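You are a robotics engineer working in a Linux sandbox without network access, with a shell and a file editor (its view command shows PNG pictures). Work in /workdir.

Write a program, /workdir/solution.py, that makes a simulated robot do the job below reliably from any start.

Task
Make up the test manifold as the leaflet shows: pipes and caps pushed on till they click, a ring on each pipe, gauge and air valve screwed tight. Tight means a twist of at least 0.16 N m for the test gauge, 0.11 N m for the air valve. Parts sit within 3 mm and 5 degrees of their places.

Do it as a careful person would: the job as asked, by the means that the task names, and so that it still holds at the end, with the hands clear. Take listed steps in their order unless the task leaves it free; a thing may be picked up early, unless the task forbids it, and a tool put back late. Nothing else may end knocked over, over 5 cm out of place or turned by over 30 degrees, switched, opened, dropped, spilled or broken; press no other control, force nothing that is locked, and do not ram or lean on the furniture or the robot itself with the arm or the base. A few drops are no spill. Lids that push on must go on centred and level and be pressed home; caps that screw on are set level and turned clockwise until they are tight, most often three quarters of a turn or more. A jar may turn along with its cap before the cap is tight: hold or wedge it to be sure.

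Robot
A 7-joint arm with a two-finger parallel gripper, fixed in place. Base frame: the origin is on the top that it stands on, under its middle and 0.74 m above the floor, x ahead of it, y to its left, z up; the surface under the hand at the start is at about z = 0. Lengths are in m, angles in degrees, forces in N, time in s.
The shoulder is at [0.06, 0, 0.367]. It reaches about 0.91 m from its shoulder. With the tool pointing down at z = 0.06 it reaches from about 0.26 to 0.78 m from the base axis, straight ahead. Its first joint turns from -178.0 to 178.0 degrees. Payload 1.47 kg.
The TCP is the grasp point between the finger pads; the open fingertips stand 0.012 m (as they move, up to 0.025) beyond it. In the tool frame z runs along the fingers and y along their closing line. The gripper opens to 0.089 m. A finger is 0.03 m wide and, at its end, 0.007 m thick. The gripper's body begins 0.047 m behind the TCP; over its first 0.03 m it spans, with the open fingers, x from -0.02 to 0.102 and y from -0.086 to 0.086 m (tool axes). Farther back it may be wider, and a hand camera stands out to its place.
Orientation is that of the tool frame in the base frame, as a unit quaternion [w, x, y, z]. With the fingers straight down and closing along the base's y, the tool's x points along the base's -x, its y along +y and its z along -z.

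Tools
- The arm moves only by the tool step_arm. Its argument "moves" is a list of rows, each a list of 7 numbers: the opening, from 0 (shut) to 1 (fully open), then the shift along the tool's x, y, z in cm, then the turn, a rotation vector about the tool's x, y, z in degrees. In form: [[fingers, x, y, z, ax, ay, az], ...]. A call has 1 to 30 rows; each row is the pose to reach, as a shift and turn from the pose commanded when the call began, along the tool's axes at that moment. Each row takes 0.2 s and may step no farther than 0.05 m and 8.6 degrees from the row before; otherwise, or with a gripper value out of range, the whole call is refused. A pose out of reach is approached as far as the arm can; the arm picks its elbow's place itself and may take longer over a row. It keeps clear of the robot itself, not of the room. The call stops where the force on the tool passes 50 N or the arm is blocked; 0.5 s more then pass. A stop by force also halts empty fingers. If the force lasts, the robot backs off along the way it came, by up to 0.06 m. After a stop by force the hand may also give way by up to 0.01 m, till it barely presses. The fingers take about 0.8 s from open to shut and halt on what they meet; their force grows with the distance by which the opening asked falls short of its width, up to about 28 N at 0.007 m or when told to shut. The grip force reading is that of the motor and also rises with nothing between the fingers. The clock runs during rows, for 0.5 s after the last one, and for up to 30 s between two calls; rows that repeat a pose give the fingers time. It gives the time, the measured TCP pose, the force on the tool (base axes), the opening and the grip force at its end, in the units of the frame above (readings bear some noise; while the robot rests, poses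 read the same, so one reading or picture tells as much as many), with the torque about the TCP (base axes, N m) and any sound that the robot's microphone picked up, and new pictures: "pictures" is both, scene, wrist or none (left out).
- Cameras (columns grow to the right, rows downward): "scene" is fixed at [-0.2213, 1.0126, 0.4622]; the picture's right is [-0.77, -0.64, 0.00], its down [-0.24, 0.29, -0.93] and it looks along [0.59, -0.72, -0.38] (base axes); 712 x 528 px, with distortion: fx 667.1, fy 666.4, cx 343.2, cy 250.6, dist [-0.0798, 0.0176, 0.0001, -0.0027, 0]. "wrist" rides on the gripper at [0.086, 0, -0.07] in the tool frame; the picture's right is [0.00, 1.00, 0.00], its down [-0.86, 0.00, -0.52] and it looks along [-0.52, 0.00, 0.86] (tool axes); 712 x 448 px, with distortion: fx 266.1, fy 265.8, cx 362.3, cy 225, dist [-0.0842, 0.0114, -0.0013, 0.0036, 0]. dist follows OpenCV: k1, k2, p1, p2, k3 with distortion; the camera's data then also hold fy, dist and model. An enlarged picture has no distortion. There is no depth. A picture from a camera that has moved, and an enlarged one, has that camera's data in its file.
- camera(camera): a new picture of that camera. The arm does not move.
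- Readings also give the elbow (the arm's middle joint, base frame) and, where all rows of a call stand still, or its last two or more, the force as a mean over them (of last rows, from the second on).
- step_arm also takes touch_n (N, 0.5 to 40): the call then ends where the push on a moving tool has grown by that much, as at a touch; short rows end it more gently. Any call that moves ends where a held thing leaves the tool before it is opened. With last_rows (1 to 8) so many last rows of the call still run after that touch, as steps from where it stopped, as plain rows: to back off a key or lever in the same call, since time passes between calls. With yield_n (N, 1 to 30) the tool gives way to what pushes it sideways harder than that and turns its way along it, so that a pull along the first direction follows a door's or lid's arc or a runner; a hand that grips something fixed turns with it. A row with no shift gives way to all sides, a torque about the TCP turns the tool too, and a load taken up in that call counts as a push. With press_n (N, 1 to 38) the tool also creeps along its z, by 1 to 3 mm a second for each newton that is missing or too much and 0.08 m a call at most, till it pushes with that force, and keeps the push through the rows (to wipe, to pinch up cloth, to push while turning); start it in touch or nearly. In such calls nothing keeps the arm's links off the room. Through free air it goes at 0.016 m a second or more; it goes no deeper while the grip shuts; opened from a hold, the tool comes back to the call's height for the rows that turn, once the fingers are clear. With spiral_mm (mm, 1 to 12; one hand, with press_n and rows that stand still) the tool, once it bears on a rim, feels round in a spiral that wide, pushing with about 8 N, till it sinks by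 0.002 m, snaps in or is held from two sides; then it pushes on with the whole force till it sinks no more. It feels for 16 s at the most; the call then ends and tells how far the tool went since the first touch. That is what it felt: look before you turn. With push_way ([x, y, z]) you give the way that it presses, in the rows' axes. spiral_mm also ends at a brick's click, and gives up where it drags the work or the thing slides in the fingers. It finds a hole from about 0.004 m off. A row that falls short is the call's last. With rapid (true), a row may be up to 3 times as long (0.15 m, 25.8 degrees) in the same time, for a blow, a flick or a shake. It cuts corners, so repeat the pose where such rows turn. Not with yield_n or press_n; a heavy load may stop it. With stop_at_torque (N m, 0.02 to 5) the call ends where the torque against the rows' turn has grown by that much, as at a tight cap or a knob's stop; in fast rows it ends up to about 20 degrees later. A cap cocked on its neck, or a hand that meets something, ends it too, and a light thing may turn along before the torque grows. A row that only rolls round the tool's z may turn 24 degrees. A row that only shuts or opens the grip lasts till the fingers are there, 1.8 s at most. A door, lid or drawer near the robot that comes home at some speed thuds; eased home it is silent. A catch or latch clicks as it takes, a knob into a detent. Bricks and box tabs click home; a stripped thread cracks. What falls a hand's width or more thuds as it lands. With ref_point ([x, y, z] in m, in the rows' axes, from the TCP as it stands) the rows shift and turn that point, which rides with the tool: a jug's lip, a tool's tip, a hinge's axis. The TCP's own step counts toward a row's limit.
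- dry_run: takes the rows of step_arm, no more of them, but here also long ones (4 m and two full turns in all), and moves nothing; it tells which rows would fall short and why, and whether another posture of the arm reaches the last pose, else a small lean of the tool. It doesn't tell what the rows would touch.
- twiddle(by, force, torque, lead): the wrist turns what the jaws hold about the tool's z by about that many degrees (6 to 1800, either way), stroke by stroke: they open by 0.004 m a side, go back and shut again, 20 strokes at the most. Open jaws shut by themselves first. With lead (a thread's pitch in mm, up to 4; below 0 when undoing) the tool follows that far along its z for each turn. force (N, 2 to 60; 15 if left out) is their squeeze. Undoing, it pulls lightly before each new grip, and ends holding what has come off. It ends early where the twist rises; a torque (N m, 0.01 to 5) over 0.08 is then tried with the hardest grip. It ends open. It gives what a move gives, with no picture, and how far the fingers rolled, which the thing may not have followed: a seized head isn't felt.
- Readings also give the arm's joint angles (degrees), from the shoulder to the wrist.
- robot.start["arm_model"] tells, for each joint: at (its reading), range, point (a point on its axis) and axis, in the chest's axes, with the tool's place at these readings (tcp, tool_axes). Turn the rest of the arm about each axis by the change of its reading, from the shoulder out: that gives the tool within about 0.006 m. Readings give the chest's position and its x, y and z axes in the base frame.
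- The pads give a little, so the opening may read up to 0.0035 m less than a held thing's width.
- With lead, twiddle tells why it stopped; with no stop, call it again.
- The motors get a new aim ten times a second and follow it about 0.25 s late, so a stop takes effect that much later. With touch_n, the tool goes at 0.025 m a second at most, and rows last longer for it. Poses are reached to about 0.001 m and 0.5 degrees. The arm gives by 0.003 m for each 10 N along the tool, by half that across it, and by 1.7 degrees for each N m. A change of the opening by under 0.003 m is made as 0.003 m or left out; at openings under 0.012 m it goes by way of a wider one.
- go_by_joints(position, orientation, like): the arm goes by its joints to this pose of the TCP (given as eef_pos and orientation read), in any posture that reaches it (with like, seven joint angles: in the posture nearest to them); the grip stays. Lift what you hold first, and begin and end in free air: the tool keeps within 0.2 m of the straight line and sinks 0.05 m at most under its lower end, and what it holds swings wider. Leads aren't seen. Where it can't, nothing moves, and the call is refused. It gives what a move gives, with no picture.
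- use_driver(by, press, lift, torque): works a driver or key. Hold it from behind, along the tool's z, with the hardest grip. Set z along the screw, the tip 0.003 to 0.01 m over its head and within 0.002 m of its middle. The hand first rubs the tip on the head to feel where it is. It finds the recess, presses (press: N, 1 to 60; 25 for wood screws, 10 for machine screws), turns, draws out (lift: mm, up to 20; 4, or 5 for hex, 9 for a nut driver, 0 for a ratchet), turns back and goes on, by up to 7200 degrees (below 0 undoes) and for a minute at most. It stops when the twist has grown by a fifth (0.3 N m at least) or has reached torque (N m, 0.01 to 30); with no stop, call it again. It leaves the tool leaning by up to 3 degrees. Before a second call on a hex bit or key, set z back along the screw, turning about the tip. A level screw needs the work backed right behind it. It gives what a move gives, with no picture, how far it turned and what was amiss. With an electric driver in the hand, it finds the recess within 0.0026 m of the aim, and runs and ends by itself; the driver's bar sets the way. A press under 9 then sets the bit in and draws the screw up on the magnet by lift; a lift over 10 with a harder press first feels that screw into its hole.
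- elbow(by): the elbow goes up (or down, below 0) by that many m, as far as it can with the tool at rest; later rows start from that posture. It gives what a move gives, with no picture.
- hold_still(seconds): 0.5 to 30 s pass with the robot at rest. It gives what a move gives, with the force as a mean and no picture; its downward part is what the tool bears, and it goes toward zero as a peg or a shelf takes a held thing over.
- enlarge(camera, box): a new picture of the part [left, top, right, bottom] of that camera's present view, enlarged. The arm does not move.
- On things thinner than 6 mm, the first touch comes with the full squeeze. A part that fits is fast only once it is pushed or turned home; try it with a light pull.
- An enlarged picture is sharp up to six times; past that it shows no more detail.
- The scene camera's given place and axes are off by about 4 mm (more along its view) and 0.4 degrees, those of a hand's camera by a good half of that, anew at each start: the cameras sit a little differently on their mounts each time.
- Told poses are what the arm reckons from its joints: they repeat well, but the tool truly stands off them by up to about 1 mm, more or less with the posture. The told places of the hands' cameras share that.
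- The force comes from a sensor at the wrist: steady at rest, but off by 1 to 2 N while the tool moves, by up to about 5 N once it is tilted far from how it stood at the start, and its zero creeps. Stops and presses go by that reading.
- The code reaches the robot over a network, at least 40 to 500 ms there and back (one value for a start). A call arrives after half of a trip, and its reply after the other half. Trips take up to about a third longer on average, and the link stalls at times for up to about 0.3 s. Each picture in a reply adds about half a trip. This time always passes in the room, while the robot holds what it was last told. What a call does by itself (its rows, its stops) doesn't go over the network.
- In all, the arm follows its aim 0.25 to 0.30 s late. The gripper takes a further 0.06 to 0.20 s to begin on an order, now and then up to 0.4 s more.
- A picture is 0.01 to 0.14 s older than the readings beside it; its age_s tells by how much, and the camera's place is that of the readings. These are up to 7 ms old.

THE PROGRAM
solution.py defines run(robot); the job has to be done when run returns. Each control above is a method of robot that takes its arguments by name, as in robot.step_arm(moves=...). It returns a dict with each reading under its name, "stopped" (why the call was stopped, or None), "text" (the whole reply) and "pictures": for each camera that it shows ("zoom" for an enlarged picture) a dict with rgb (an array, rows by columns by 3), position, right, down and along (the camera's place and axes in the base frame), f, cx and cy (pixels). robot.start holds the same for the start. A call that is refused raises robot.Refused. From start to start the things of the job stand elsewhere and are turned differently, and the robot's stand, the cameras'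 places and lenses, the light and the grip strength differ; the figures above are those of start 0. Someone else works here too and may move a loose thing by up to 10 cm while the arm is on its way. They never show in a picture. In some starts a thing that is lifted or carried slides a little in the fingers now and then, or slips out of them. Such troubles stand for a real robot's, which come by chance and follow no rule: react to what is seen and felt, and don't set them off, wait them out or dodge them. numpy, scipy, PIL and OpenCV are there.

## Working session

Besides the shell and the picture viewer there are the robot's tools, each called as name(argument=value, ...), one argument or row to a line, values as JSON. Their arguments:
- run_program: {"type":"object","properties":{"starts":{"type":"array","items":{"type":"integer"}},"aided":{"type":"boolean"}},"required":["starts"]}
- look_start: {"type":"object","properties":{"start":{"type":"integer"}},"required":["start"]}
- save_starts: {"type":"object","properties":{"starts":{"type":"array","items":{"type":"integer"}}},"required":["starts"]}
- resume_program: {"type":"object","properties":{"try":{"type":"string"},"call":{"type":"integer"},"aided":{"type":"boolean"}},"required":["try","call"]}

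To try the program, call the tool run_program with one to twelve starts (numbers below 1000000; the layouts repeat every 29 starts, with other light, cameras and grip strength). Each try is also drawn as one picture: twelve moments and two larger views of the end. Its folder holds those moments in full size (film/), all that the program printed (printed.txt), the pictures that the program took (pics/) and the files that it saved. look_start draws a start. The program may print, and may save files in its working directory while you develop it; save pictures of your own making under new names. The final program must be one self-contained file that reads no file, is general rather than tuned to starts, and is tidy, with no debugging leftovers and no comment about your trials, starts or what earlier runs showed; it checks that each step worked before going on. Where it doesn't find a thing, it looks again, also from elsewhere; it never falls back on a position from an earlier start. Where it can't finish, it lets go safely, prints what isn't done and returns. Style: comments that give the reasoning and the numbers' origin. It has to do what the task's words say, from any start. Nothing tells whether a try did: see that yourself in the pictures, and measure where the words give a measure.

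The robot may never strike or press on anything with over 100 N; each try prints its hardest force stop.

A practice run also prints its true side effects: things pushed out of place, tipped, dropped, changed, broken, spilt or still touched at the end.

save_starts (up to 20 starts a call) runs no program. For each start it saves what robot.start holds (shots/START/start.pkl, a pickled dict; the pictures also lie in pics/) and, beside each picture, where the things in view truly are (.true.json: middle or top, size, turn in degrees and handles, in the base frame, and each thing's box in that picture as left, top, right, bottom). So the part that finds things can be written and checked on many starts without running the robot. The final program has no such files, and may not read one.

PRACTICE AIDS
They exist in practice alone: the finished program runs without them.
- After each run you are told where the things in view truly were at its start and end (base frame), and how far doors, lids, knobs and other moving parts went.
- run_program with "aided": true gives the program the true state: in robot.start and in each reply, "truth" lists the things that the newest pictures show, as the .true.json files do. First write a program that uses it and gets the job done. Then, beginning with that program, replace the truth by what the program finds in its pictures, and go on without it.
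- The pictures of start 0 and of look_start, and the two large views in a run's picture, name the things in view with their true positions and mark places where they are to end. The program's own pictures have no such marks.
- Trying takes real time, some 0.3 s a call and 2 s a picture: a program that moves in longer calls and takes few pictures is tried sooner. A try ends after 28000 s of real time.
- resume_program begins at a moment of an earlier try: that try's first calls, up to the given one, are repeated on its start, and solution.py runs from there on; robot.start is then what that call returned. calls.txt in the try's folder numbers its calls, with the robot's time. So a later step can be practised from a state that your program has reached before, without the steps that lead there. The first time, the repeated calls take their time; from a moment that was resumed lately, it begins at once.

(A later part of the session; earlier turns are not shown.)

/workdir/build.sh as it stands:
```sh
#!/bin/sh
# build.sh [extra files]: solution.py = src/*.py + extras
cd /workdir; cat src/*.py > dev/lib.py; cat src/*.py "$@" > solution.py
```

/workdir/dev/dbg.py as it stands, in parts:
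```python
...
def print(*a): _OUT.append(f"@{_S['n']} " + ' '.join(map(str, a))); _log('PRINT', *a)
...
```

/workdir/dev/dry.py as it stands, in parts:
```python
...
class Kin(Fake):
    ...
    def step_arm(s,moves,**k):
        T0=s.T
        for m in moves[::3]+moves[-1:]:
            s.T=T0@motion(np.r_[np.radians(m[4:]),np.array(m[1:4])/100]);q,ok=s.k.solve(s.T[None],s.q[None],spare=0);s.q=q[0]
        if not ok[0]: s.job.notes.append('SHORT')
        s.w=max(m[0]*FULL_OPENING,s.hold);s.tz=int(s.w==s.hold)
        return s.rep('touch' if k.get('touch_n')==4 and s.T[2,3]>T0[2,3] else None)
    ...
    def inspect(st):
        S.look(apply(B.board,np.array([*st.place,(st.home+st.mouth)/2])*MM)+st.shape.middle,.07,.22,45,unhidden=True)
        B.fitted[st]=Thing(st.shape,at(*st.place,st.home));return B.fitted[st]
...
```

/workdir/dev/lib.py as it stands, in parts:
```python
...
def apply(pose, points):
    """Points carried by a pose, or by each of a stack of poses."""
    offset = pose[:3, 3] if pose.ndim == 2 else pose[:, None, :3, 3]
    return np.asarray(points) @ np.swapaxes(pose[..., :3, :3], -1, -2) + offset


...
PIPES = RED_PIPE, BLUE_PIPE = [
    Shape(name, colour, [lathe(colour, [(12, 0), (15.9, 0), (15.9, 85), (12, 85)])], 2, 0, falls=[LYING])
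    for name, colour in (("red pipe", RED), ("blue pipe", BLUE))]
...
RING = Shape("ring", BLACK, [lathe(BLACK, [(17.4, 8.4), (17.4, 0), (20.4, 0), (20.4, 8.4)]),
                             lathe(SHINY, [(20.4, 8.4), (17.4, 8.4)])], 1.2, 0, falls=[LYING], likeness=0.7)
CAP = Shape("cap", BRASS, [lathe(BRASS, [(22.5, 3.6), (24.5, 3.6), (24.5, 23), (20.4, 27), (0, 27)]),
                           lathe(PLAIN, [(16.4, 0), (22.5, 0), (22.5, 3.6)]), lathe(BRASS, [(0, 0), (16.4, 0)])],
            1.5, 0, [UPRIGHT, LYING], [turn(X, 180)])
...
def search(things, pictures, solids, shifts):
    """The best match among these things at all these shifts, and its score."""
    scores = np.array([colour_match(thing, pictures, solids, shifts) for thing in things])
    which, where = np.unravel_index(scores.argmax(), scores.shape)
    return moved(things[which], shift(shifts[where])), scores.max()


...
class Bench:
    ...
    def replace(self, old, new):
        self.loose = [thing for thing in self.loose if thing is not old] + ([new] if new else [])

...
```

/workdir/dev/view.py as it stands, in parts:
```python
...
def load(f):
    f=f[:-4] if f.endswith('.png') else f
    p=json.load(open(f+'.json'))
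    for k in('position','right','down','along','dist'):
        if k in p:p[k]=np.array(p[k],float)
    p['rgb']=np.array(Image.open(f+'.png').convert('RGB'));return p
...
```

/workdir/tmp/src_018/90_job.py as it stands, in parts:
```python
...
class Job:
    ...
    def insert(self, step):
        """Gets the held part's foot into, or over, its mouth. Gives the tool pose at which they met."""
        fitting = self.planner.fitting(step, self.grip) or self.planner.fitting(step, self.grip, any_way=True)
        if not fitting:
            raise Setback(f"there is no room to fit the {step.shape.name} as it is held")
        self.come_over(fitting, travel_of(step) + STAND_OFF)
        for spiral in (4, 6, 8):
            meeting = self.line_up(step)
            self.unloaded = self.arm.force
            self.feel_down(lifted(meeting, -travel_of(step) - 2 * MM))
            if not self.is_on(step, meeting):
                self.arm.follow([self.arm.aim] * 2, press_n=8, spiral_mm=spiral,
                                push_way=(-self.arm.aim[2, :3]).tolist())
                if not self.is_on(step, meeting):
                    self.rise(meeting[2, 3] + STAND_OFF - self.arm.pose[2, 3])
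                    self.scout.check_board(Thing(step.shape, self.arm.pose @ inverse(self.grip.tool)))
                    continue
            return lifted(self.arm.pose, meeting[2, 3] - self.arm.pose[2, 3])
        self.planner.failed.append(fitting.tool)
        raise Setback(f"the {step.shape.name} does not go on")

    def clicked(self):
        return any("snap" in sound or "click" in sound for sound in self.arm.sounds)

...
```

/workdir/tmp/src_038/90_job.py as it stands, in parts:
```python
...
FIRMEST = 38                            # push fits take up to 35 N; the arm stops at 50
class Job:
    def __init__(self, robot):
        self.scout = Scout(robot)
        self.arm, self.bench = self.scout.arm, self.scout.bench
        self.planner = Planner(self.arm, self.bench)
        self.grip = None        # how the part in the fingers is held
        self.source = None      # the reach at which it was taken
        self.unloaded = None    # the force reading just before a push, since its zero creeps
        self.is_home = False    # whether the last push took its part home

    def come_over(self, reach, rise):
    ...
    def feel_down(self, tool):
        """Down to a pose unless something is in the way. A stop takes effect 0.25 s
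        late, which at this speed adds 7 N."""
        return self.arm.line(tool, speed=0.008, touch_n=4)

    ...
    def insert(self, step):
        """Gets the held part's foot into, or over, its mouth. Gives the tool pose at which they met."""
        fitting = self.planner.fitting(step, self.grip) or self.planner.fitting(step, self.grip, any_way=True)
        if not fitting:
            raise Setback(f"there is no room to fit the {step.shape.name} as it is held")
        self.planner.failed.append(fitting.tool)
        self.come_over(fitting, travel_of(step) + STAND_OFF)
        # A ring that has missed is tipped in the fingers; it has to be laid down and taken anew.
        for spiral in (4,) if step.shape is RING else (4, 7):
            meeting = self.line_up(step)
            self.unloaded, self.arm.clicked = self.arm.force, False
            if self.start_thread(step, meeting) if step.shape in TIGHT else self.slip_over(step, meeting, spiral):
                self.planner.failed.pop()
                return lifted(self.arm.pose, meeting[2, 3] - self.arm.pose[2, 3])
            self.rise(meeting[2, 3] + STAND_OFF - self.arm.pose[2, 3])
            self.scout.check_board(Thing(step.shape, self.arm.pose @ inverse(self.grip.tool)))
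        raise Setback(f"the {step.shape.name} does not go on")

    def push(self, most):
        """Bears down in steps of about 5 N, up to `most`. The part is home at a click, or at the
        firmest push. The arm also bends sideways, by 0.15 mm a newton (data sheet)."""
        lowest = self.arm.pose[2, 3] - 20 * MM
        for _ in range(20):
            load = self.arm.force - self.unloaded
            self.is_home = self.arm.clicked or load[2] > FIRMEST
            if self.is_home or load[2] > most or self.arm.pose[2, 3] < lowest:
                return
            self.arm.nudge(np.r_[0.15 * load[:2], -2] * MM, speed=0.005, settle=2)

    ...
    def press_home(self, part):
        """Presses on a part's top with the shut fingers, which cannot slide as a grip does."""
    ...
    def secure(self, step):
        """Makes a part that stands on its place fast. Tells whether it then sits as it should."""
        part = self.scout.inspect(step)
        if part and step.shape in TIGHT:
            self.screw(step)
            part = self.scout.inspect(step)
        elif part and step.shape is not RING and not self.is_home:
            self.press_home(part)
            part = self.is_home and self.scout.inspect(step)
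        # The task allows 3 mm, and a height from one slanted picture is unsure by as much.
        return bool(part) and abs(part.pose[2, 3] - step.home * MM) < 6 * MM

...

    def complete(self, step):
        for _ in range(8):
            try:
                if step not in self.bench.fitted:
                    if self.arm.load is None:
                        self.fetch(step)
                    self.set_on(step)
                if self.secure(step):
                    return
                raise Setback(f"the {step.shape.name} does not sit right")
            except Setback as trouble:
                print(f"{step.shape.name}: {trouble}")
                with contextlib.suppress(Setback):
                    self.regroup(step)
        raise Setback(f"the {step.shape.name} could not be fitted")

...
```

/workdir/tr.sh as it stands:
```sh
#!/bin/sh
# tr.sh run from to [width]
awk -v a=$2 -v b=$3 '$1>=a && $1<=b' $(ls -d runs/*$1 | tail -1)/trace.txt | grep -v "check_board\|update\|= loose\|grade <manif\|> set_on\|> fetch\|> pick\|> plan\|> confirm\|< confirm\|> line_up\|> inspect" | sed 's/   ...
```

```bash
cd /workdir; python - <<'EOF'
import glob,re
for f in sorted(glob.glob('runs/03[1247]*/trace.txt')):
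    L=open(f).read().split('\n')
    for i,l in enumerate(L):
        if 'spiral_mm' in l:
            j=max(k for k in range(i) if '> slip_over' in L[k]);h=L[j]
            kind=re.search(r'\[(\w+ ?\w*) \(',h).group(1);zs=re.search(r'P\[([^\]]*)\]z\[([^\]]*)\]',h);mz=float(zs.group(1).split()[2]);tz=float(zs.group(2).split()[2])
            m=re.search(r'\} \[([^\]]*)\] F \[([^\]]*)\]',l);z=float(m.group(1).split()[2])
            d0=[x.split()[4] for x in L[j:i] if '< sink' in x]
            res=next((x.split()[4] for x in L[i:] if '< slip_over' in x or '! slip_over' in x),'')
            if kind.strip()=='ring': print(f[5:8],f.split('start')[1][:3],l.split()[0],'tz',tz,'d0',d0[0],'depth %.0f'%(mz-z),'dt %.0f'%(float(l.split()[1])-float(L[i-1].split()[1])),'F',' '.join(m.group(2).split()),res)
EOF
```

```text
031 108 468 tz -1.0 d0 0.004 depth 74 dt 11 F -1.7 -0.8 4. True
031 110 581 tz -1.0 d0 0.001 depth 5 dt 7 F -1.7 0.1 7.8 False
031 110 640 tz -1.0 d0 0.001 depth 74 dt 8 F -0.6 -0.8 2.5 True
031 115 424 tz -0.97 d0 0.001 depth 4 dt 10 F -1.2 0.9 8.2 False
031 87/ 432 tz -1.0 d0 0.001 depth 74 dt 7 F -0.6 -0.4 2.3 True
031 87/ 516 tz -0.96 d0 0.004 depth 76 dt 9 F -0.4 -0.4 3.2 True
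031 88/ 498 tz -0.87 d0 -0.001 depth 79 dt 9 F 0.8 -0.3 0.7 True
031 88/ 525 tz -1.0 d0 0.001 depth 73 dt 9 F 0.6 0.3 2.6 True
031 89/ 467 tz -1.0 d0 0.001 depth 74 dt 8 F 1.2 -1. 3.2 True
031 90/ 511 tz -1.0 d0 0.001 depth 74 dt 7 F 0.7 -0. 1.6 True
031 96/ 474 tz -0.87 d0 0.001 depth 9 dt 10 F 0.2 0.1 7.7 False
031 96/ 583 tz -1.0 d0 -0.002 depth 7 dt 6 F 0.1 -0.5 7.2 True
031 99/ 481 tz -0.97 d0 0.007 depth 76 dt 8 F -0.4 0.1 3.6 True
032 100 450 tz -1.0 d0 0.002 depth 74 dt 7 F -0.6 -0.8 1.2 True
032 100 507 tz -1.0 d0 0.003 depth 9 dt 7 F -0.8 -1.4 6.2 True
032 101 479 tz -1.0 d0 0.001 depth 73 dt 7 F 0. 0.9 1.9 True
032 101 506 tz -1.0 d0 0.001 depth 74 dt 9 F -0.3 1.2 2.8 True
032 103 456 tz -1.0 d0 0.001 depth 74 dt 14 F 0.3 -2.6 3.6 True
032 103 511 tz -1.0 d0 0.001 depth 20 dt 9 F -0.7 -1.5 6.4 True
032 94/ 403 tz -1.0 d0 0.000 depth 74 dt 17 F 1.9 -0.2 3.8 True
032 94/ 429 tz -0.97 d0 0.008 depth 75 dt 12 F 0.2 -0. 3.8 True
032 94/ 456 tz -1.0 d0 0.000 depth 74 dt 8 F -0.2 -0.3 2.2 True
032 95/ 397 tz -0.97 d0 0.000 depth 7 dt 3 F -1.7 -0.6 5.3 False
032 95/ 509 tz -1.0 d0 0.001 depth 74 dt 9 F -0.4 -0.8 2.4 True
032 95/ 567 tz -1.0 d0 0.001 depth 74 dt 10 F -0.6 -0.3 3.8 True
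032 97/ 478 tz -1.0 d0 0.001 depth 73 dt 9 F -1.2 -0. 3.1 True
032 98/ 453 tz -1.0 d0 0.000 depth 74 dt 9 F 0.2 -0.9 2.7 True
032 98/ 480 tz -1.0 d0 0.008 depth 74 dt 25 F 2. -1.1 5.6 True
034 119 437 tz -1.0 d0 0.001 depth 74 dt 16 F 0.7 1.8 4. True
037 130 479 tz -1.0 d0 0.006 depth 74 dt 6 F -0.3 0.3 1.4 True
037 130 506 tz -1.0 d0 0.001 depth 9 dt 5 F -2. 0.9 6. True
037 131 403 tz -1.0 d0 0.001 depth 73 dt 7 F -0.4 0.1 2. True
037 131 431 tz -1.0 d0 0.001 depth 74 dt 7 F -0.7 0.6 2.4 True
037 131 513 tz -0.97 d0 0.000 depth 75 dt 18 F -0.4 -0.6 5.4 True
037 132 395 tz -1.0 d0 0.001 depth 74 dt 8 F -1.4 -0.2 2.8 True
037 134 441 tz -1.0 d0 0.001 depth 74 dt 9 F -0.8 -0.4 2.7 True
037 134 497 tz -0.97 d0 0.002 depth 8 dt 4 F -0.8 -1.4 7.1 True
037 136 481 tz -0.97 d0 0.001 depth 76 dt 22 F -0.2 0.4 6.9 True
037 137 536 tz -1.0 d0 0.001 depth 75 dt 8 F -1.6 -0.6 2.8 True
037 138 416 tz -1.0 d0 0.001 depth 73 dt 15 F -1.6 0.3 5.3 True
037 139 470 tz -0.87 d0 0.001 depth 39 dt 8 F 0. -0.7 4. True
037 139 497 tz -1.0 d0 0.001 depth 73 dt 10 F -0.7 -0.3 4.1 True
```

resume_program(
  try="038_start147",
  call=398,
  aided=true,
)

```text
start 147: the program ran to its end; ended at 863 s after 1 calls; force stops 1, the hardest at 50 N; side effects: header ring1 is still touched; picture: runs/041_start147/film.png
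truly, at the start (base frame, m): black crimp ring middle [0.108, 0.321, 0.004], turned 137.0 degrees; black crimp ring middle [0.072, 0.498, 0.004], turned -57.0 degrees; black crimp ring middle [0.085, 0.454, 0.004], turned -150.0 degrees; black crimp ring middle [0.136, 0.516, 0.004], turned -80.0 degrees; blue pipe stub middle [0.289, 0.55, 0.061], turned -103.0 degrees; blue pipe stub middle [0.335, 0.487, 0.061], turned -103.0 degrees; red pipe stub middle [0.277, 0.501, 0.061], turned -103.0 degrees; red pipe stub middle [0.347, 0.536, 0.061], turned -103.0 degrees; push-fit cap middle [0.132, 0.262, 0.014], turned -40.0 degrees; push-fit cap middle [0.393, -0.031, 0.014], turned -89.0 degrees; push-fit cap middle [0.386, 0.266, 0.014], turned 31.0 degrees; push-fit cap middle [0.388, 0.151, 0.014], turned 68.0 degrees; test gauge middle [0.361, -0.178, 0.012], turned 168.0 degrees; air valve middle [0.197, -0.152, 0.009], turned 61.0 degrees; manifold board middle [0.25, 0.27, 0.041], turned -90.0 degrees; peg block middle [0.312, 0.518, 0.017], turned -103.0 degrees
truly, at the end (base frame, m): black crimp ring middle [0.29, 0.245, 0.17], turned -118.0 degrees; black crimp ring middle [0.072, 0.498, 0.004], turned -57.0 degrees; black crimp ring middle [0.085, 0.454, 0.004], turned -150.0 degrees; black crimp ring middle [0.136, 0.516, 0.004], turned -80.0 degrees; blue pipe stub middle [0.209, 0.289, 0.125], turned 106.0 degrees; blue pipe stub middle [0.21, 0.199, 0.125], turned 90.0 degrees; red pipe stub middle [0.289, 0.245, 0.125], turned 91.0 degrees; red pipe stub middle [0.29, 0.155, 0.125], turned 89.0 degrees; push-fit cap middle [0.132, 0.262, 0.014], turned -40.0 degrees; push-fit cap middle [0.393, -0.031, 0.014], turned -89.0 degrees; push-fit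 cap middle [0.386, 0.266, 0.014], turned 31.0 degrees; push-fit cap middle [0.388, 0.151, 0.014], turned 68.0 degrees; test gauge middle [0.289, 0.335, 0.097], turned -90.0 degrees; air valve middle [0.209, 0.379, 0.083], turned 37.0 degrees; manifold board middle [0.249, 0.27, 0.041], turned -90.0 degrees; leaflet middle [0.527, 0.268, 0.133], turned -87.0 degrees
{'eef_pos': [0.2894, 0.2454, 0.1932], 'contact_force': [0.0, -0.3, 0.2], 'wrist_torque': [0.06, -0.03, 0.01], 'grip_width': 0.0203, 'stops so far': '1, the hardest at 50 N', 'stopped': "stopped in row 19: the force on the tool changed by as much as was asked; the commanded pose now lies on the row's line, as far along as the tool got", 'heard': None, 'joint angles': [47.2, -12.1, -0.3, 154.6, -0.1, 37.6, -13.4]}
[([0.132, 0.262, 0.014], 0), ([0.393, -0.031, 0.014], 0), ([0.386, 0.266, 0.014], 0), ([0.388, 0.151, 0.014], 0)]
```

resume_program(
  try="038_start147",
  call=240,
)

```text
start 147: the program ran to its end; ended at 556 s after 1 calls; force stops 0; side effects: none; picture: runs/042_start147/film.png
truly, at the start (base frame, m): black crimp ring middle [0.108, 0.321, 0.004], turned 137.0 degrees; black crimp ring middle [0.072, 0.498, 0.004], turned -57.0 degrees; black crimp ring middle [0.085, 0.454, 0.004], turned -150.0 degrees; black crimp ring middle [0.136, 0.516, 0.004], turned -80.0 degrees; blue pipe stub middle [0.289, 0.55, 0.061], turned -103.0 degrees; blue pipe stub middle [0.335, 0.487, 0.061], turned -103.0 degrees; red pipe stub middle [0.277, 0.501, 0.061], turned -103.0 degrees; red pipe stub middle [0.347, 0.536, 0.061], turned -103.0 degrees; push-fit cap middle [0.132, 0.262, 0.014], turned -40.0 degrees; push-fit cap middle [0.393, -0.031, 0.014], turned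 -89.0 degrees; push-fit cap middle [0.386, 0.266, 0.014], turned 31.0 degrees; push-fit cap middle [0.388, 0.151, 0.014], turned 68.0 degrees; test gauge middle [0.361, -0.178, 0.012], turned 168.0 degrees; air valve middle [0.197, -0.152, 0.009], turned 61.0 degrees; manifold board middle [0.25, 0.27, 0.041], turned -90.0 degrees; peg block middle [0.312, 0.518, 0.017], turned -103.0 degrees
truly, at the end (base frame, m): black crimp ring middle [0.108, 0.321, 0.004], turned 137.0 degrees; black crimp ring middle [0.072, 0.498, 0.004], turned -57.0 degrees; black crimp ring middle [0.085, 0.454, 0.004], turned -150.0 degrees; black crimp ring middle [0.136, 0.516, 0.004], turned -80.0 degrees; blue pipe stub middle [0.289, 0.55, 0.061], turned -103.0 degrees; blue pipe stub middle [0.335, 0.487, 0.061], turned -103.0 degrees; red pipe stub middle [0.29, 0.245, 0.126], turned 90.0 degrees; red pipe stub middle [0.347, 0.536, 0.061], turned -103.0 degrees; push-fit cap middle [0.132, 0.262, 0.014], turned -40.0 degrees; push-fit cap middle [0.393, -0.031, 0.014], turned -89.0 degrees; push-fit cap middle [0.386, 0.266, 0.014], turned 31.0 degrees; push-fit cap middle [0.388, 0.151, 0.014], turned 68.0 degrees; test gauge middle [0.289, 0.335, 0.097], turned -90.0 degrees; air valve middle [0.209, 0.379, 0.083], turned 37.0 degrees; manifold board middle [0.249, 0.27, 0.041], turned -90.0 degrees; leaflet middle [0.527, 0.268, 0.133], turned -87.0 degrees
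{'eef_pos': [0.2888, 0.2441, 0.2322], 'contact_force': [-0.1, -0.1, 0.3], 'wrist_torque': [0.04, -0.03, 0.0], 'grip_width': 0.0, 'stops so far': None, 'stopped': None, 'heard': None, 'joint angles': [47.4, -18.2, -0.7, 152.3, 0.1, 45.8, -133.1]}
[]
```

resume_program(
  try="038_start147",
  call=293,
)

```text
start 147: the program ran to its end; ended at 655 s after 1 calls; force stops 0; side effects: header stub4 is still touched; picture: runs/043_start147/film.png
truly, at the start (base frame, m): black crimp ring middle [0.108, 0.321, 0.004], turned 137.0 degrees; black crimp ring middle [0.072, 0.498, 0.004], turned -57.0 degrees; black crimp ring middle [0.085, 0.454, 0.004], turned -150.0 degrees; black crimp ring middle [0.136, 0.516, 0.004], turned -80.0 degrees; blue pipe stub middle [0.289, 0.55, 0.061], turned -103.0 degrees; blue pipe stub middle [0.335, 0.487, 0.061], turned -103.0 degrees; red pipe stub middle [0.277, 0.501, 0.061], turned -103.0 degrees; red pipe stub middle [0.347, 0.536, 0.061], turned -103.0 degrees; push-fit cap middle [0.132, 0.262, 0.014], turned -40.0 degrees; push-fit cap middle [0.393, -0.031, 0.014], turned -89.0 degrees; push-fit cap middle [0.386, 0.266, 0.014], turned 31.0 degrees; push-fit cap middle [0.388, 0.151, 0.014], turned 68.0 degrees; test gauge middle [0.361, -0.178, 0.012], turned 168.0 degrees; air valve middle [0.197, -0.152, 0.009], turned 61.0 degrees; manifold board middle [0.25, 0.27, 0.041], turned -90.0 degrees; peg block middle [0.312, 0.518, 0.017], turned -103.0 degrees
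truly, at the end (base frame, m): black crimp ring middle [0.108, 0.321, 0.004], turned 137.0 degrees; black crimp ring middle [0.072, 0.498, 0.004], turned -57.0 degrees; black crimp ring middle [0.085, 0.454, 0.004], turned -150.0 degrees; black crimp ring middle [0.136, 0.516, 0.004], turned -80.0 degrees; blue pipe stub middle [0.289, 0.55, 0.061], turned -103.0 degrees; blue pipe stub middle [0.335, 0.487, 0.061], turned -103.0 degrees; red pipe stub middle [0.289, 0.245, 0.125], turned 91.0 degrees; red pipe stub middle [0.291, 0.156, 0.125], turned 89.0 degrees; push-fit cap middle [0.132, 0.262, 0.014], turned -40.0 degrees; push-fit cap middle [0.393, -0.031, 0.014], turned -89.0 degrees; push-fit cap middle [0.386, 0.266, 0.014], turned 31.0 degrees; push-fit cap middle [0.388, 0.151, 0.014], turned 68.0 degrees; test gauge middle [0.289, 0.335, 0.097], turned -90.0 degrees; air valve middle [0.209, 0.379, 0.083], turned 37.0 degrees; manifold board middle [0.249, 0.27, 0.041], turned -90.0 degrees; gauge block middle [0.32, -0.01, 0.01], turned -90.0 degrees
{'eef_pos': [0.2914, 0.157, 0.1913], 'contact_force': [-8.5, -6.8, 31.7], 'wrist_torque': [-0.13, 0.3, 0.03], 'grip_width': 0.0, 'stops so far': None, 'stopped': None, 'heard': 'snap', 'joint angles': [35.6, -24.1, -1.6, 165.2, -1.0, 38.9, -145.2]}
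[]
```

```bash
cd /workdir; python - <<'EOF'
import glob,re,numpy as np
R=[]
for f in sorted(glob.glob('runs/03[1247]*/trace.txt')):
    L=open(f).read().split('\n')
    for i,l in enumerate(L):
        if '> push 38' in l:
            kind=next(x for x in L[i::-1] if '> press_home' in x).split('<')[1].split('[')[0]
            F=[];heard=False
            for x in L[i+1:]:
                m=re.search(r'\. \d+r \[([^\]]*)\].*F \[([^\]]*)\]',x)
                if not m or float(m.group(1).split()[1])<0: break
                F.append(np.array(m.group(2).split(),float));heard|='HEARD' in x
            if F:
                k=np.argmax(np.linalg.norm(F,axis=1));R.append((round(float(np.linalg.norm(F[k])),1),F[k].tolist(),len(F),heard,kind,f[5:17],l.split()[0]))
print(len(R),'not heard',sum(not r[3] for r in R),np.percentile([r[0] for r in R],[50,90,99]))
for r in sorted(R)[-6:]: print(r)
for r in sorted(R,key=lambda r:r[2])[-3:]: print(r)
EOF
```

```text
296 not heard 2 [22.65 29.6  35.09]
(34.2, [-4.0, -6.8, 33.3], 8, True, 'blue pipe ', '031_start89/', '385')
(34.6, [-9.1, -7.3, 32.6], 8, True, 'red pipe ', '032_start109', '340')
(34.9, [-6.7, -0.3, 34.3], 9, True, 'cap ', '034_start119', '560')
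(38.7, [-8.6, -7.0, 37.1], 10, True, 'red pipe ', '032_start100', '263')
(40.4, [-4.3, -4.4, 39.9], 11, False, 'cap ', '031_start108', '700')
(41.4, [-5.7, -3.0, 40.9], 10, False, 'blue pipe ', '032_start102', '320')
(25.9, [-6.6, 0.7, 25.0], 10, True, 'red pipe ', '037_start135', '319')
(40.4, [-4.3, -4.4, 39.9], 11, False, 'cap ', '031_start108', '700')
(28.1, [-2.8, -1.7, 27.9], 11, True, 'cap ', '031_start99/', '566')
```

```bash
cd /workdir; sed -n 293,398p runs/038_start147/calls.txt | awk '{printf "%s:%.1f%s ", $1, $2-t, substr($4,1,1); t=$2}'; echo; ./tr.sh 031_start108 686 692 130; ./tr.sh 032_start102 304 311 130
```

```text
293:654.5s 294:2.0s 295:3.8g 296:1.1s 297:0.2e 298:0.4e 299:2.6g 300:1.2s 301:0.2e 302:2.2s 303:1.4g 304:1.2s 305:0.2e 306:1.6s 307:5.3s 308:2.1s 309:3.0s 310:3.9g 311:1.4s 312:0.2e 313:1.3s 314:6.3s 315:1.8s 316:1.8s 317:1.2s 318:1.6s 319:1.5s 320:1.7s 321:4.0g 322:1.2s 323:0.2e 324:0.3e 325:2.2s 326:3.3g 327:1.1s 328:2.8s 329:2.3s 330:1.7s 331:1.8s 332:1.8s 333:1.7s 334:1.8s 335:1.9s 336:3.3g 337:1.2s 338:0.2e 339:0.3e 340:2.2g 341:1.1s 342:0.2e 343:12.9s 344:3.9g 345:1.2s 346:0.2e 347:1.5s 348:5.3s 349:1.6s 350:3.0s 351:4.6g 352:1.2g 353:1.1s 354:0.2e 355:1.3s 356:6.4s 357:1.8s 358:1.7s 359:1.2s 360:1.3s 361:1.6s 362:1.7s 363:1.6g 364:1.2s 365:0.2e 366:0.3e 367:2.1s 368:2.0g 369:1.2s 370:2.7s 371:1.9s 372:1.8s 373:1.8s 374:1.7s 375:1.7s 376:1.9s 377:1.9g 378:1.1s 379:0.2e 380:0.3e 381:2.4g 382:1.1s 383:0.2e 384:9.2s 385:3.7g 386:1.2g 387:1.1s 388:0.2e 389:1.6s 390:3.8s 391:1.5s 392:2.2s 393:1.9g 394:3.7g 395:1.2s 396:0.2e 397:1.4s 398:4.5s 
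686 . 5r [0.19 0.17 0. ] [310.1 296. 177.5] F [-2.2 -2. 5. ] Tz -0.04 w 24.8 
687 . 5r [0.19 0.16 0. ] [310.1 295.9 177.4] F [-2.4 -2.2 9.1] Tz -0.03 w 24.8 
688 . 2r [ 0.19 -0.3 -0.16] [310.1 295.9 177.6] F [-0.6 -0.5 0.3] Tz -0.03 w 24.8 
689 . 2r [0.41 0. 0. ] [310.1 295.9 177.5] F [-0.6 -0.4 -0.3] Tz -0.04 w 36.8 HEARD snap 
690 . 4r [ 0.41 -2.15 0. ] [309.8 295.7 202. ] F [-0.6 0. -0.2] Tz -0.04 w 36.8 
691 . 5r [ 0.41 -3.61 -0. ] [309.8 295.5 243.8] F [-0.4 -0.1 -0.5] Tz -0.03 w 36.8 
691 > secure [cap (70, -40)]
691 > look [309.9 300.7 169. ] 0.070 0.220 45 -129.741
692 . J[ 50 22 1 91 0 100 0] [339. 336.1 310.7] F [-0.9 0. -0.3] Tz 0.06 w 36.8 
304 . 2r [ 0.09 -0.01 -0.06] [310.5 91.1 199.5] F [ 0.1 0.2 -0.3] Tz -0.01 w 16.1 
304 < line_up P[310.6 90.9 175. ]z[-0. 0. -1.]x-135
304 > slip_over [blue pipe (-20, -40)] P[310.6 90.9 175. ]z[-0. 0. -1.]x-135 4
304 > sink [blue pipe (-20, -40)] P[310.6 90.9 175. ]z[-0. 0. -1.]x-135
305 . 29r [0.09 4.46 0. ] {'touch_n': 4} [310.9 91.2 158.8] F [ 0.5 -0.7 0.3] Tz -0.01 w 16.1 STOP  28: touch 
305 < sink 0.016
305 < slip_over True
305 < insert P[310.9 91.2 175. ]z[ 0. 0. -1.]x-135
305 > push 7
306 . 5r [ 0.09 0.2 -0. ] [311.1 91.3 158.7] F [-1.5 -1.2 5.8] Tz -0.01 w 16.1 
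307 . 5r [ 0.09 0.2 -0. ] [311.2 91.3 158.6] F [-1.9 -1. 10.1] Tz -0.01 w 16.1 
308 . 2r [ 0.09 -0.38 0. ] [310.5 91.5 158.8] F [ 0.8 -0.7 0.3] Tz 0.0 w 16.1 
309 . 2r [ 0.32 -0. -0. ] [310.5 91.5 158.7] F [ 0.2 -0.4 0. ] Tz 0.0 w 28.1 
310 . 4r [ 0.32 -2.5 -0. ] [311. 91. 183.6] F [ 0.1 -0.2 0.1] Tz 0.0 w 28.1 
311 . 5r [ 0.32 -3.76 0. ] [310.5 91. 221. ] F [ 0. -0.1 -0.4] Tz -0.01 w 28.1 
311 > secure [blue pipe (-20, -40)]
311 > look [310.5 90.2 133. ] 0.070 0.220 45 -160.212
```

resume_program(
  try="038_start147",
  call=335,
)

```text
start 147: the program ran to its end; ended at 734 s after 1 calls; force stops 0; side effects: none; picture: runs/044_start147/film.png
truly, at the start (base frame, m): black crimp ring middle [0.108, 0.321, 0.004], turned 137.0 degrees; black crimp ring middle [0.072, 0.498, 0.004], turned -57.0 degrees; black crimp ring middle [0.085, 0.454, 0.004], turned -150.0 degrees; black crimp ring middle [0.136, 0.516, 0.004], turned -80.0 degrees; blue pipe stub middle [0.289, 0.55, 0.061], turned -103.0 degrees; blue pipe stub middle [0.335, 0.487, 0.061], turned -103.0 degrees; red pipe stub middle [0.277, 0.501, 0.061], turned -103.0 degrees; red pipe stub middle [0.347, 0.536, 0.061], turned -103.0 degrees; push-fit cap middle [0.132, 0.262, 0.014], turned -40.0 degrees; push-fit cap middle [0.393, -0.031, 0.014], turned -89.0 degrees; push-fit cap middle [0.386, 0.266, 0.014], turned 31.0 degrees; push-fit cap middle [0.388, 0.151, 0.014], turned 68.0 degrees; test gauge middle [0.361, -0.178, 0.012], turned 168.0 degrees; air valve middle [0.197, -0.152, 0.009], turned 61.0 degrees; manifold board middle [0.25, 0.27, 0.041], turned -90.0 degrees; peg block middle [0.312, 0.518, 0.017], turned -103.0 degrees
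truly, at the end (base frame, m): black crimp ring middle [0.108, 0.321, 0.004], turned 137.0 degrees; black crimp ring middle [0.072, 0.498, 0.004], turned -57.0 degrees; black crimp ring middle [0.085, 0.454, 0.004], turned -150.0 degrees; black crimp ring middle [0.136, 0.516, 0.004], turned -80.0 degrees; blue pipe stub middle [0.209, 0.289, 0.125], turned 106.0 degrees; blue pipe stub middle [0.335, 0.487, 0.061], turned -103.0 degrees; red pipe stub middle [0.289, 0.245, 0.125], turned 91.0 degrees; red pipe stub middle [0.29, 0.155, 0.125], turned 89.0 degrees; push-fit cap middle [0.132, 0.262, 0.014], turned -40.0 degrees; push-fit cap middle [0.393, -0.031, 0.014], turned -89.0 degrees; push-fit cap middle [0.386, 0.266, 0.014], turned 31.0 degrees; push-fit cap middle [0.388, 0.151, 0.014], turned 68.0 degrees; test gauge middle [0.289, 0.335, 0.097], turned -90.0 degrees; air valve middle [0.209, 0.379, 0.083], turned 37.0 degrees; manifold board middle [0.249, 0.27, 0.041], turned -90.0 degrees; peg block middle [0.312, 0.518, 0.017], turned -103.0 degrees
{'eef_pos': [0.2085, 0.2899, 0.2328], 'contact_force': [-0.3, -0.5, 0.1], 'wrist_torque': [0.09, -0.08, 0.0], 'grip_width': 0.0, 'stops so far': None, 'stopped': None, 'heard': None, 'joint angles': [61.8, -20.0, 1.2, 153.6, 0.4, 46.5, -117.2]}
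[]
```

resume_program(
  try="038_start147",
  call=375,
)

```text
start 147: the program ran to its end; ended at 817 s after 1 calls; force stops 1, the hardest at 50 N; side effects: header stub2 is still touched; picture: runs/045_start147/film.png
truly, at the start (base frame, m): black crimp ring middle [0.108, 0.321, 0.004], turned 137.0 degrees; black crimp ring middle [0.072, 0.498, 0.004], turned -57.0 degrees; black crimp ring middle [0.085, 0.454, 0.004], turned -150.0 degrees; black crimp ring middle [0.136, 0.516, 0.004], turned -80.0 degrees; blue pipe stub middle [0.289, 0.55, 0.061], turned -103.0 degrees; blue pipe stub middle [0.335, 0.487, 0.061], turned -103.0 degrees; red pipe stub middle [0.277, 0.501, 0.061], turned -103.0 degrees; red pipe stub middle [0.347, 0.536, 0.061], turned -103.0 degrees; push-fit cap middle [0.132, 0.262, 0.014], turned -40.0 degrees; push-fit cap middle [0.393, -0.031, 0.014], turned -89.0 degrees; push-fit cap middle [0.386, 0.266, 0.014], turned 31.0 degrees; push-fit cap middle [0.388, 0.151, 0.014], turned 68.0 degrees; test gauge middle [0.361, -0.178, 0.012], turned 168.0 degrees; air valve middle [0.197, -0.152, 0.009], turned 61.0 degrees; manifold board middle [0.25, 0.27, 0.041], turned -90.0 degrees; peg block middle [0.312, 0.518, 0.017], turned -103.0 degrees
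truly, at the end (base frame, m): black crimp ring middle [0.108, 0.321, 0.004], turned 137.0 degrees; black crimp ring middle [0.072, 0.498, 0.004], turned -57.0 degrees; black crimp ring middle [0.085, 0.454, 0.004], turned -150.0 degrees; black crimp ring middle [0.136, 0.516, 0.004], turned -80.0 degrees; blue pipe stub middle [0.209, 0.289, 0.125], turned 106.0 degrees; blue pipe stub middle [0.21, 0.199, 0.125], turned 90.0 degrees; red pipe stub middle [0.289, 0.245, 0.125], turned 91.0 degrees; red pipe stub middle [0.29, 0.155, 0.125], turned 89.0 degrees; push-fit cap middle [0.132, 0.262, 0.014], turned -40.0 degrees; push-fit cap middle [0.393, -0.031, 0.014], turned -89.0 degrees; push-fit cap middle [0.386, 0.266, 0.014], turned 31.0 degrees; push-fit cap middle [0.388, 0.151, 0.014], turned 68.0 degrees; test gauge middle [0.289, 0.335, 0.097], turned -90.0 degrees; air valve middle [0.209, 0.379, 0.083], turned 37.0 degrees; manifold board middle [0.249, 0.27, 0.041], turned -90.0 degrees; gauge block middle [0.32, -0.01, 0.01], turned -90.0 degrees
{'eef_pos': [0.2098, 0.2004, 0.1915], 'contact_force': [-0.6, -1.7, 2.3], 'wrist_torque': [0.06, -0.03, -0.01], 'grip_width': 0.0, 'stops so far': '1, the hardest at 50 N', 'stopped': 'stopped in row 5: the force on the tool passed its limit at 50 N (the readings are from after the stop); the commanded pose is now the measured one', 'heard': 'snap', 'joint angles': [40.4, -32.8, 15.6, 170.2, 12.6, 42.4, 44.1]}
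[]
```

```bash
cd /workdir; ./tr.sh 032_start102 319 331 130 | grep -v "^[0-9]* [<>]"
```

```text
319 . 5r [0. 3.4 0. ] {'touch_n': 4} [310.2 91.6 197.8] F [-0. -0.2 0.2] Tz 0.0 w 0.0 
320 . 7r [0. 0.9 0. ] {'touch_n': 4} [311.6 91.8 192.5] F [-0.1 -0.2 0.9] Tz 0.0 w 0.0 STOP  7: touch 
321 . 5r [0. 0.2 0. ] [312.8 92.1 192.5] F [-0.3 -0.4 5. ] Tz 0.0 w 0.0 
322 . 5r [0. 0.2 0. ] [313.4 92.7 192.6] F [-0.7 -0.8 9.2] Tz 0.0 w 0.0 
323 . 5r [0. 0.2 0. ] [314.2 93.1 192.4] F [-0.7 -1.1 12.8] Tz 0.01 w 0.0 
324 . 5r [0. 0.2 0. ] [314.9 92.9 192.3] F [-1. -1. 16.6] Tz 0.01 w 0.0 
325 . 5r [0. 0.2 0. ] [315. 92.9 192.3] F [-2.6 -1.8 21.2] Tz 0.02 w 0.0 
326 . 5r [0. 0.2 0. ] [315.2 92.6 192.2] F [-3.8 -1.8 25.9] Tz -0.02 w 0.0 
327 . 5r [0. 0.2 0. ] [315.3 92.9 192.1] F [-4.1 -2.5 30.1] Tz -0.01 w 0.0 
328 . 5r [0. 0.2 0. ] [315.5 92.7 191.9] F [-5.3 -3.1 33.1] Tz -0.01 w 0.0 
329 . 5r [0. 0.2 0. ] [315.4 92.5 191.8] F [-5.5 -1.7 36.8] Tz -0.02 w 0.0 
330 . 5r [0. 0.2 0. ] [315.3 92.6 191.8] F [-5.7 -3. 40.9] Tz 0.01 w 0.0 
331 . 6r [ 0. -5. 0.] [307.1 89.8 222.4] F [ 0. -0.3 0. ] Tz 0.0 w 0.0 HEARD snap 
```

```bash
cd /workdir && export OMP_NUM_THREADS=1 OPENBLAS_NUM_THREADS=1; for f in runs/03[1247]*/trace.txt; do grep -c "HEARD.*\(snap\|click\)" $f; done | sort | uniq -c; grep -oh "HEARD.*" runs/03[1247]*/trace.txt | sort | uniq -c; python - <<'EOF'
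def sub(p,a,b):
    s=open(p).read();assert s.count(a)==1,(p,a,s.count(a));open(p,'w').write(s.replace(a,b))
p='src/90_job.py'
sub(p,"        self.is_home = False    # whether the last push took its part home\n","")
sub(p,'''        """Bears down in steps of about 5 N, up to `most`. The part is home at a click, or at the
        firmest push. The arm also bends sideways, by 0.15 mm a newton (data sheet)."""''','''        """Bears down in steps of about 5 N, up to `most` or until the part has clicked.
        The arm also bends sideways, by 0.15 mm a newton (data sheet)."""''')
sub(p,'''            self.is_home = self.arm.clicked or load[2] > FIRMEST
            if self.is_home or load[2]''','''            if self.arm.clicked or load[2]''')
sub(p,'''        self.unloaded, self.arm.clicked = self.arm.force, False
        self.feel_down(''','''        self.unloaded = self.arm.force
        self.feel_down(''')
sub(p,'''        elif part and step.shape is not RING and not self.is_home:
            self.press_home(part)
            part = self.is_home and self.scout.inspect(step)
''','''        elif step.shape in (*PIPES, CAP):
            # A part that leans under the fingers may not click; then it is measured and pressed anew.
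            for _ in range(4):
                if part and not self.arm.clicked:
                    self.press_home(part)
                    part = self.scout.inspect(step)
            if part and not self.arm.clicked:
                print(f"{step.shape.name}: pressed four times without a click, so it may not be fast")
''')
sub(p,"            self.is_home = False\n","")
sub(p,'''    def complete(self, step):
''','''    def complete(self, step):
        self.arm.clicked = False
''')
EOF
./build.sh; grep -n "is_home" solution.py; awk 'length>120' solution.py | wc -l; ./two.sh dev/dry.py 8 12; grep -n "\.note(" solution.py
```

```text
     37 8
    296 HEARD snap 
      5 HEARD thud 
0
8 38s 99 joint moves
12 39s 100 joint moves
513:        self.note(robot.start)
541:                self.note(self.robot.step_arm(moves=rows.tolist(), **options))
692:                self.note(self.robot.go_by_joints(position=places[-1].tolist(), orientation=[w, x, y, z],
```

```bash
cd /workdir && cp -r src tmp/src_047 && cp solution.py tmp/solution_047.py && cat > solution.py <<'EOF'
def run(robot):
    print({k: robot.start.get(k) for k in ("eef_pos", "grip_width", "heard")})
EOF
```

```text
(no output)
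```

resume_program(
  try="038_start141",
  call=550,
)

```text
start 141: the program ran to its end; ended at 1111 s after 0 calls; force stops 0; side effects: none; picture: runs/046_start141/film.png
truly, at the start (base frame, m): black crimp ring middle [0.22, 0.687, 0.004], turned 125.0 degrees; black crimp ring middle [0.198, 0.62, 0.004], turned -100.0 degrees; black crimp ring middle [0.135, 0.559, 0.004], turned 126.0 degrees; black crimp ring middle [0.419, 0.341, 0.004], turned -95.0 degrees; blue pipe stub middle [0.352, 0.559, 0.061], turned -94.0 degrees; blue pipe stub middle [0.408, 0.504, 0.061], turned -94.0 degrees; red pipe stub middle [0.348, 0.509, 0.061], turned -94.0 degrees; red pipe stub middle [0.411, 0.554, 0.061], turned -94.0 degrees; push-fit cap middle [0.146, 0.319, 0.014], turned 38.0 degrees; push-fit cap middle [0.176, -0.098, 0.014], turned 166.0 degrees; push-fit cap middle [0.281, -0.079, 0.014], turned 81.0 degrees; test gauge middle [0.445, 0.096, 0.012], turned -55.0 degrees; air valve middle [0.34, -0.022, 0.009], turned 119.0 degrees; gauge block middle [0.396, -0.035, 0.01], turned -112.0 degrees; thread tape spool middle [0.6, -0.15, 0.008], turned -90.0 degrees; leaflet middle [0.591, 0.261, 0.133], turned -91.0 degrees
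truly, at the end (base frame, m): black crimp ring middle [0.26, 0.201, 0.086], turned 119.0 degrees; black crimp ring middle [0.341, 0.246, 0.086], turned -115.0 degrees; black crimp ring middle [0.341, 0.157, 0.086], turned -60.0 degrees; black crimp ring middle [0.26, 0.291, 0.086], turned -176.0 degrees; blue pipe stub middle [0.261, 0.291, 0.125], turned 89.0 degrees; blue pipe stub middle [0.26, 0.201, 0.125], turned -165.0 degrees; red pipe stub middle [0.341, 0.246, 0.125], turned 90.0 degrees; red pipe stub middle [0.34, 0.156, 0.125], turned 90.0 degrees; push-fit cap middle [0.146, 0.319, 0.014], turned 38.0 degrees; push-fit cap middle [0.341, 0.246, 0.16], turned 75.0 degrees; push-fit cap middle [0.281, -0.079, 0.014], turned 81.0 degrees; test gauge middle [0.341, 0.336, 0.097], turned -88.0 degrees; air valve middle [0.261, 0.381, 0.083], turned 53.0 degrees; manifold board middle [0.301, 0.271, 0.041], turned -90.0 degrees; leaflet middle [0.591, 0.261, 0.133], turned -91.0 degrees; gauge block middle [0.396, -0.035, 0.01], turned -112.0 degrees
{'eef_pos': [0.3419, 0.2441, 0.1785], 'grip_width': 0.0365, 'heard': None}
```

```bash
cd /workdir && cat > solution.py <<'EOF'
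import numpy as np
from scipy.spatial.transform import Rotation
def run(robot):
    S = [robot.start]
    def show(tag):
        s = S[-1]; print(tag, (np.array(s["eef_pos"]) * 1000).round(1), s["contact_force"], s.get("heard") or "")
    def cap():
        T = robot.camera(camera="scene")["truth"]
        near = [t for t in T if abs(t["centre"][0] - .341) < .015 and abs(t["centre"][1] - .246) < .015]
        print([(t["name"][:8], t["centre"], t["tilt"]) for t in near])
        return np.array(next(t["centre"] for t in near if "cap" in t["name"]))
    def go(d, n, o=0., **k):
        w, x, y, z = S[-1]["orientation"]; v = Rotation.from_quat([x, y, z, w]).inv().apply(d) * 100
        S.append(robot.step_arm(moves=[[o, *(v * min(i, n) / n), 0, 0, 0] for i in range(1, n + 3)], **k))
    show("pressed"); cap()
    go([0, 0, .05], 5); show("risen"); c = cap()
    for _ in range(2): go(np.r_[c[:2], .205] - S[-1]["eef_pos"], 5)
    go([0, 0, -.009], 6, touch_n=4); show("touch")
    for _ in range(11):
        go([0.00015 * S[-1]["contact_force"][0], 0.00015 * S[-1]["contact_force"][1], -.002], 3); show("push")
        if S[-1].get("heard") or S[-1]["contact_force"][2] > 38: break
    cap(); go([0, 0, .05], 5); show("risen"); c = cap()
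    for _ in range(2): go(np.r_[c[:2], .22] - S[-1]["eef_pos"], 5, .45)
    go(np.r_[c[:2], .178] - S[-1]["eef_pos"], 5, .45); go([0, 0, 0], 2, .18)
    for _ in range(3): go([0, 0, .0015], 2, .18); show("pull")
    cap()
EOF
```

```text
(no output)
```

resume_program(
  try="038_start141",
  call=571,
  aided=true,
)

```text
start 141: the program ran to its end; ended at 1187 s after 27 calls; force stops 0; side effects: header cap3 is still touched; picture: runs/047_start141/film.png
truly, at the start (base frame, m): black crimp ring middle [0.22, 0.687, 0.004], turned 125.0 degrees; black crimp ring middle [0.198, 0.62, 0.004], turned -100.0 degrees; black crimp ring middle [0.135, 0.559, 0.004], turned 126.0 degrees; black crimp ring middle [0.419, 0.341, 0.004], turned -95.0 degrees; blue pipe stub middle [0.352, 0.559, 0.061], turned -94.0 degrees; blue pipe stub middle [0.408, 0.504, 0.061], turned -94.0 degrees; red pipe stub middle [0.348, 0.509, 0.061], turned -94.0 degrees; red pipe stub middle [0.411, 0.554, 0.061], turned -94.0 degrees; push-fit cap middle [0.146, 0.319, 0.014], turned 38.0 degrees; push-fit cap middle [0.176, -0.098, 0.014], turned 166.0 degrees; push-fit cap middle [0.281, -0.079, 0.014], turned 81.0 degrees; test gauge middle [0.445, 0.096, 0.012], turned -55.0 degrees; air valve middle [0.34, -0.022, 0.009], turned 119.0 degrees; gauge block middle [0.396, -0.035, 0.01], turned -112.0 degrees; thread tape spool middle [0.6, -0.15, 0.008], turned -90.0 degrees; leaflet middle [0.591, 0.261, 0.133], turned -91.0 degrees
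truly, at the end (base frame, m): black crimp ring middle [0.26, 0.201, 0.086], turned 119.0 degrees; black crimp ring middle [0.34, 0.246, 0.086], turned -115.0 degrees; black crimp ring middle [0.34, 0.156, 0.086], turned -60.0 degrees; black crimp ring middle [0.26, 0.291, 0.086], turned -176.0 degrees; blue pipe stub middle [0.26, 0.291, 0.125], turned 89.0 degrees; blue pipe stub middle [0.26, 0.201, 0.125], turned -165.0 degrees; red pipe stub middle [0.34, 0.246, 0.125], turned 90.0 degrees; red pipe stub middle [0.34, 0.156, 0.125], turned 90.0 degrees; push-fit cap middle [0.146, 0.319, 0.014], turned 38.0 degrees; push-fit cap middle [0.286, 0.047, 0.014], turned 36.0 degrees; push-fit cap middle [0.34, 0.246, 0.159], turned 76.0 degrees; push-fit cap middle [0.281, -0.079, 0.014], turned 81.0 degrees; test gauge middle [0.341, 0.336, 0.097], turned -88.0 degrees; air valve middle [0.261, 0.381, 0.083], turned 52.0 degrees; manifold board middle [0.3, 0.271, 0.041], turned -90.0 degrees; leaflet middle [0.591, 0.261, 0.133], turned -91.0 degrees
pressed [341.5 246.6 197.6] [-4.2, -2.7, 35.9] 
[('black cr', [0.341, 0.247, 0.086], 0), ('red pipe', [0.341, 0.246, 0.125], 0), ('push-fit', [0.341, 0.246, 0.159], 0)]
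risen [336.  242.4 228.8] [-0.4, 0.1, 0.6] 
[('black cr', [0.341, 0.247, 0.086], 0), ('red pipe', [0.341, 0.246, 0.125], 0), ('push-fit', [0.341, 0.246, 0.159], 0)]
touch [341.5 246.3 197.8] [-1.2, -0.6, 3.5] 
push [341.5 246.3 197.8] [-3.1, -1.9, 8.1] 
push [341.4 246.4 197.8] [-2.7, -3.1, 11.7] 
push [341.4 246.4 197.8] [-4.3, -4.5, 16.6] 
push [341.4 246.3 197.7] [-4.5, -3.7, 19.6] 
push [341.4 246.3 197.7] [-4.4, -4.7, 23.1] 
push [341.4 246.3 197.7] [-4.7, -3.8, 26.2] 
push [341.4 246.3 197.7] [-4.4, -5.1, 30.0] 
push [341.4 246.2 197.7] [-4.6, -4.0, 32.9] 
push [341.4 246.3 197.7] [-6.3, -5.7, 37.7] 
push [341.4 246.2 197.7] [-3.8, -3.8, 39.7] 
[('black cr', [0.341, 0.247, 0.086], 0), ('red pipe', [0.341, 0.246, 0.125], 0), ('push-fit', [0.341, 0.246, 0.159], 0)]
risen [335.2 241.2 226. ] [-0.2, -0.2, 0.2] 
[('black cr', [0.341, 0.247, 0.086], 0), ('red pipe', [0.341, 0.246, 0.125], 0), ('push-fit', [0.341, 0.246, 0.159], 0)]
pull [340.8 246.8 178. ] [0.0, 3.1, -1.8] 
pull [340.7 246.8 178. ] [1.9, 4.9, -6.6] 
pull [340.4 245.8 178.1] [1.7, 4.3, -8.2] 
[('black cr', [0.34, 0.246, 0.086], 0), ('red pipe', [0.34, 0.246, 0.125], 0), ('push-fit', [0.34, 0.246, 0.159], 0)]
```

```bash
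cd /workdir && ./build.sh && cmp solution.py tmp/solution_047.py && python -m py_compile solution.py
```

```text
(no output)
```

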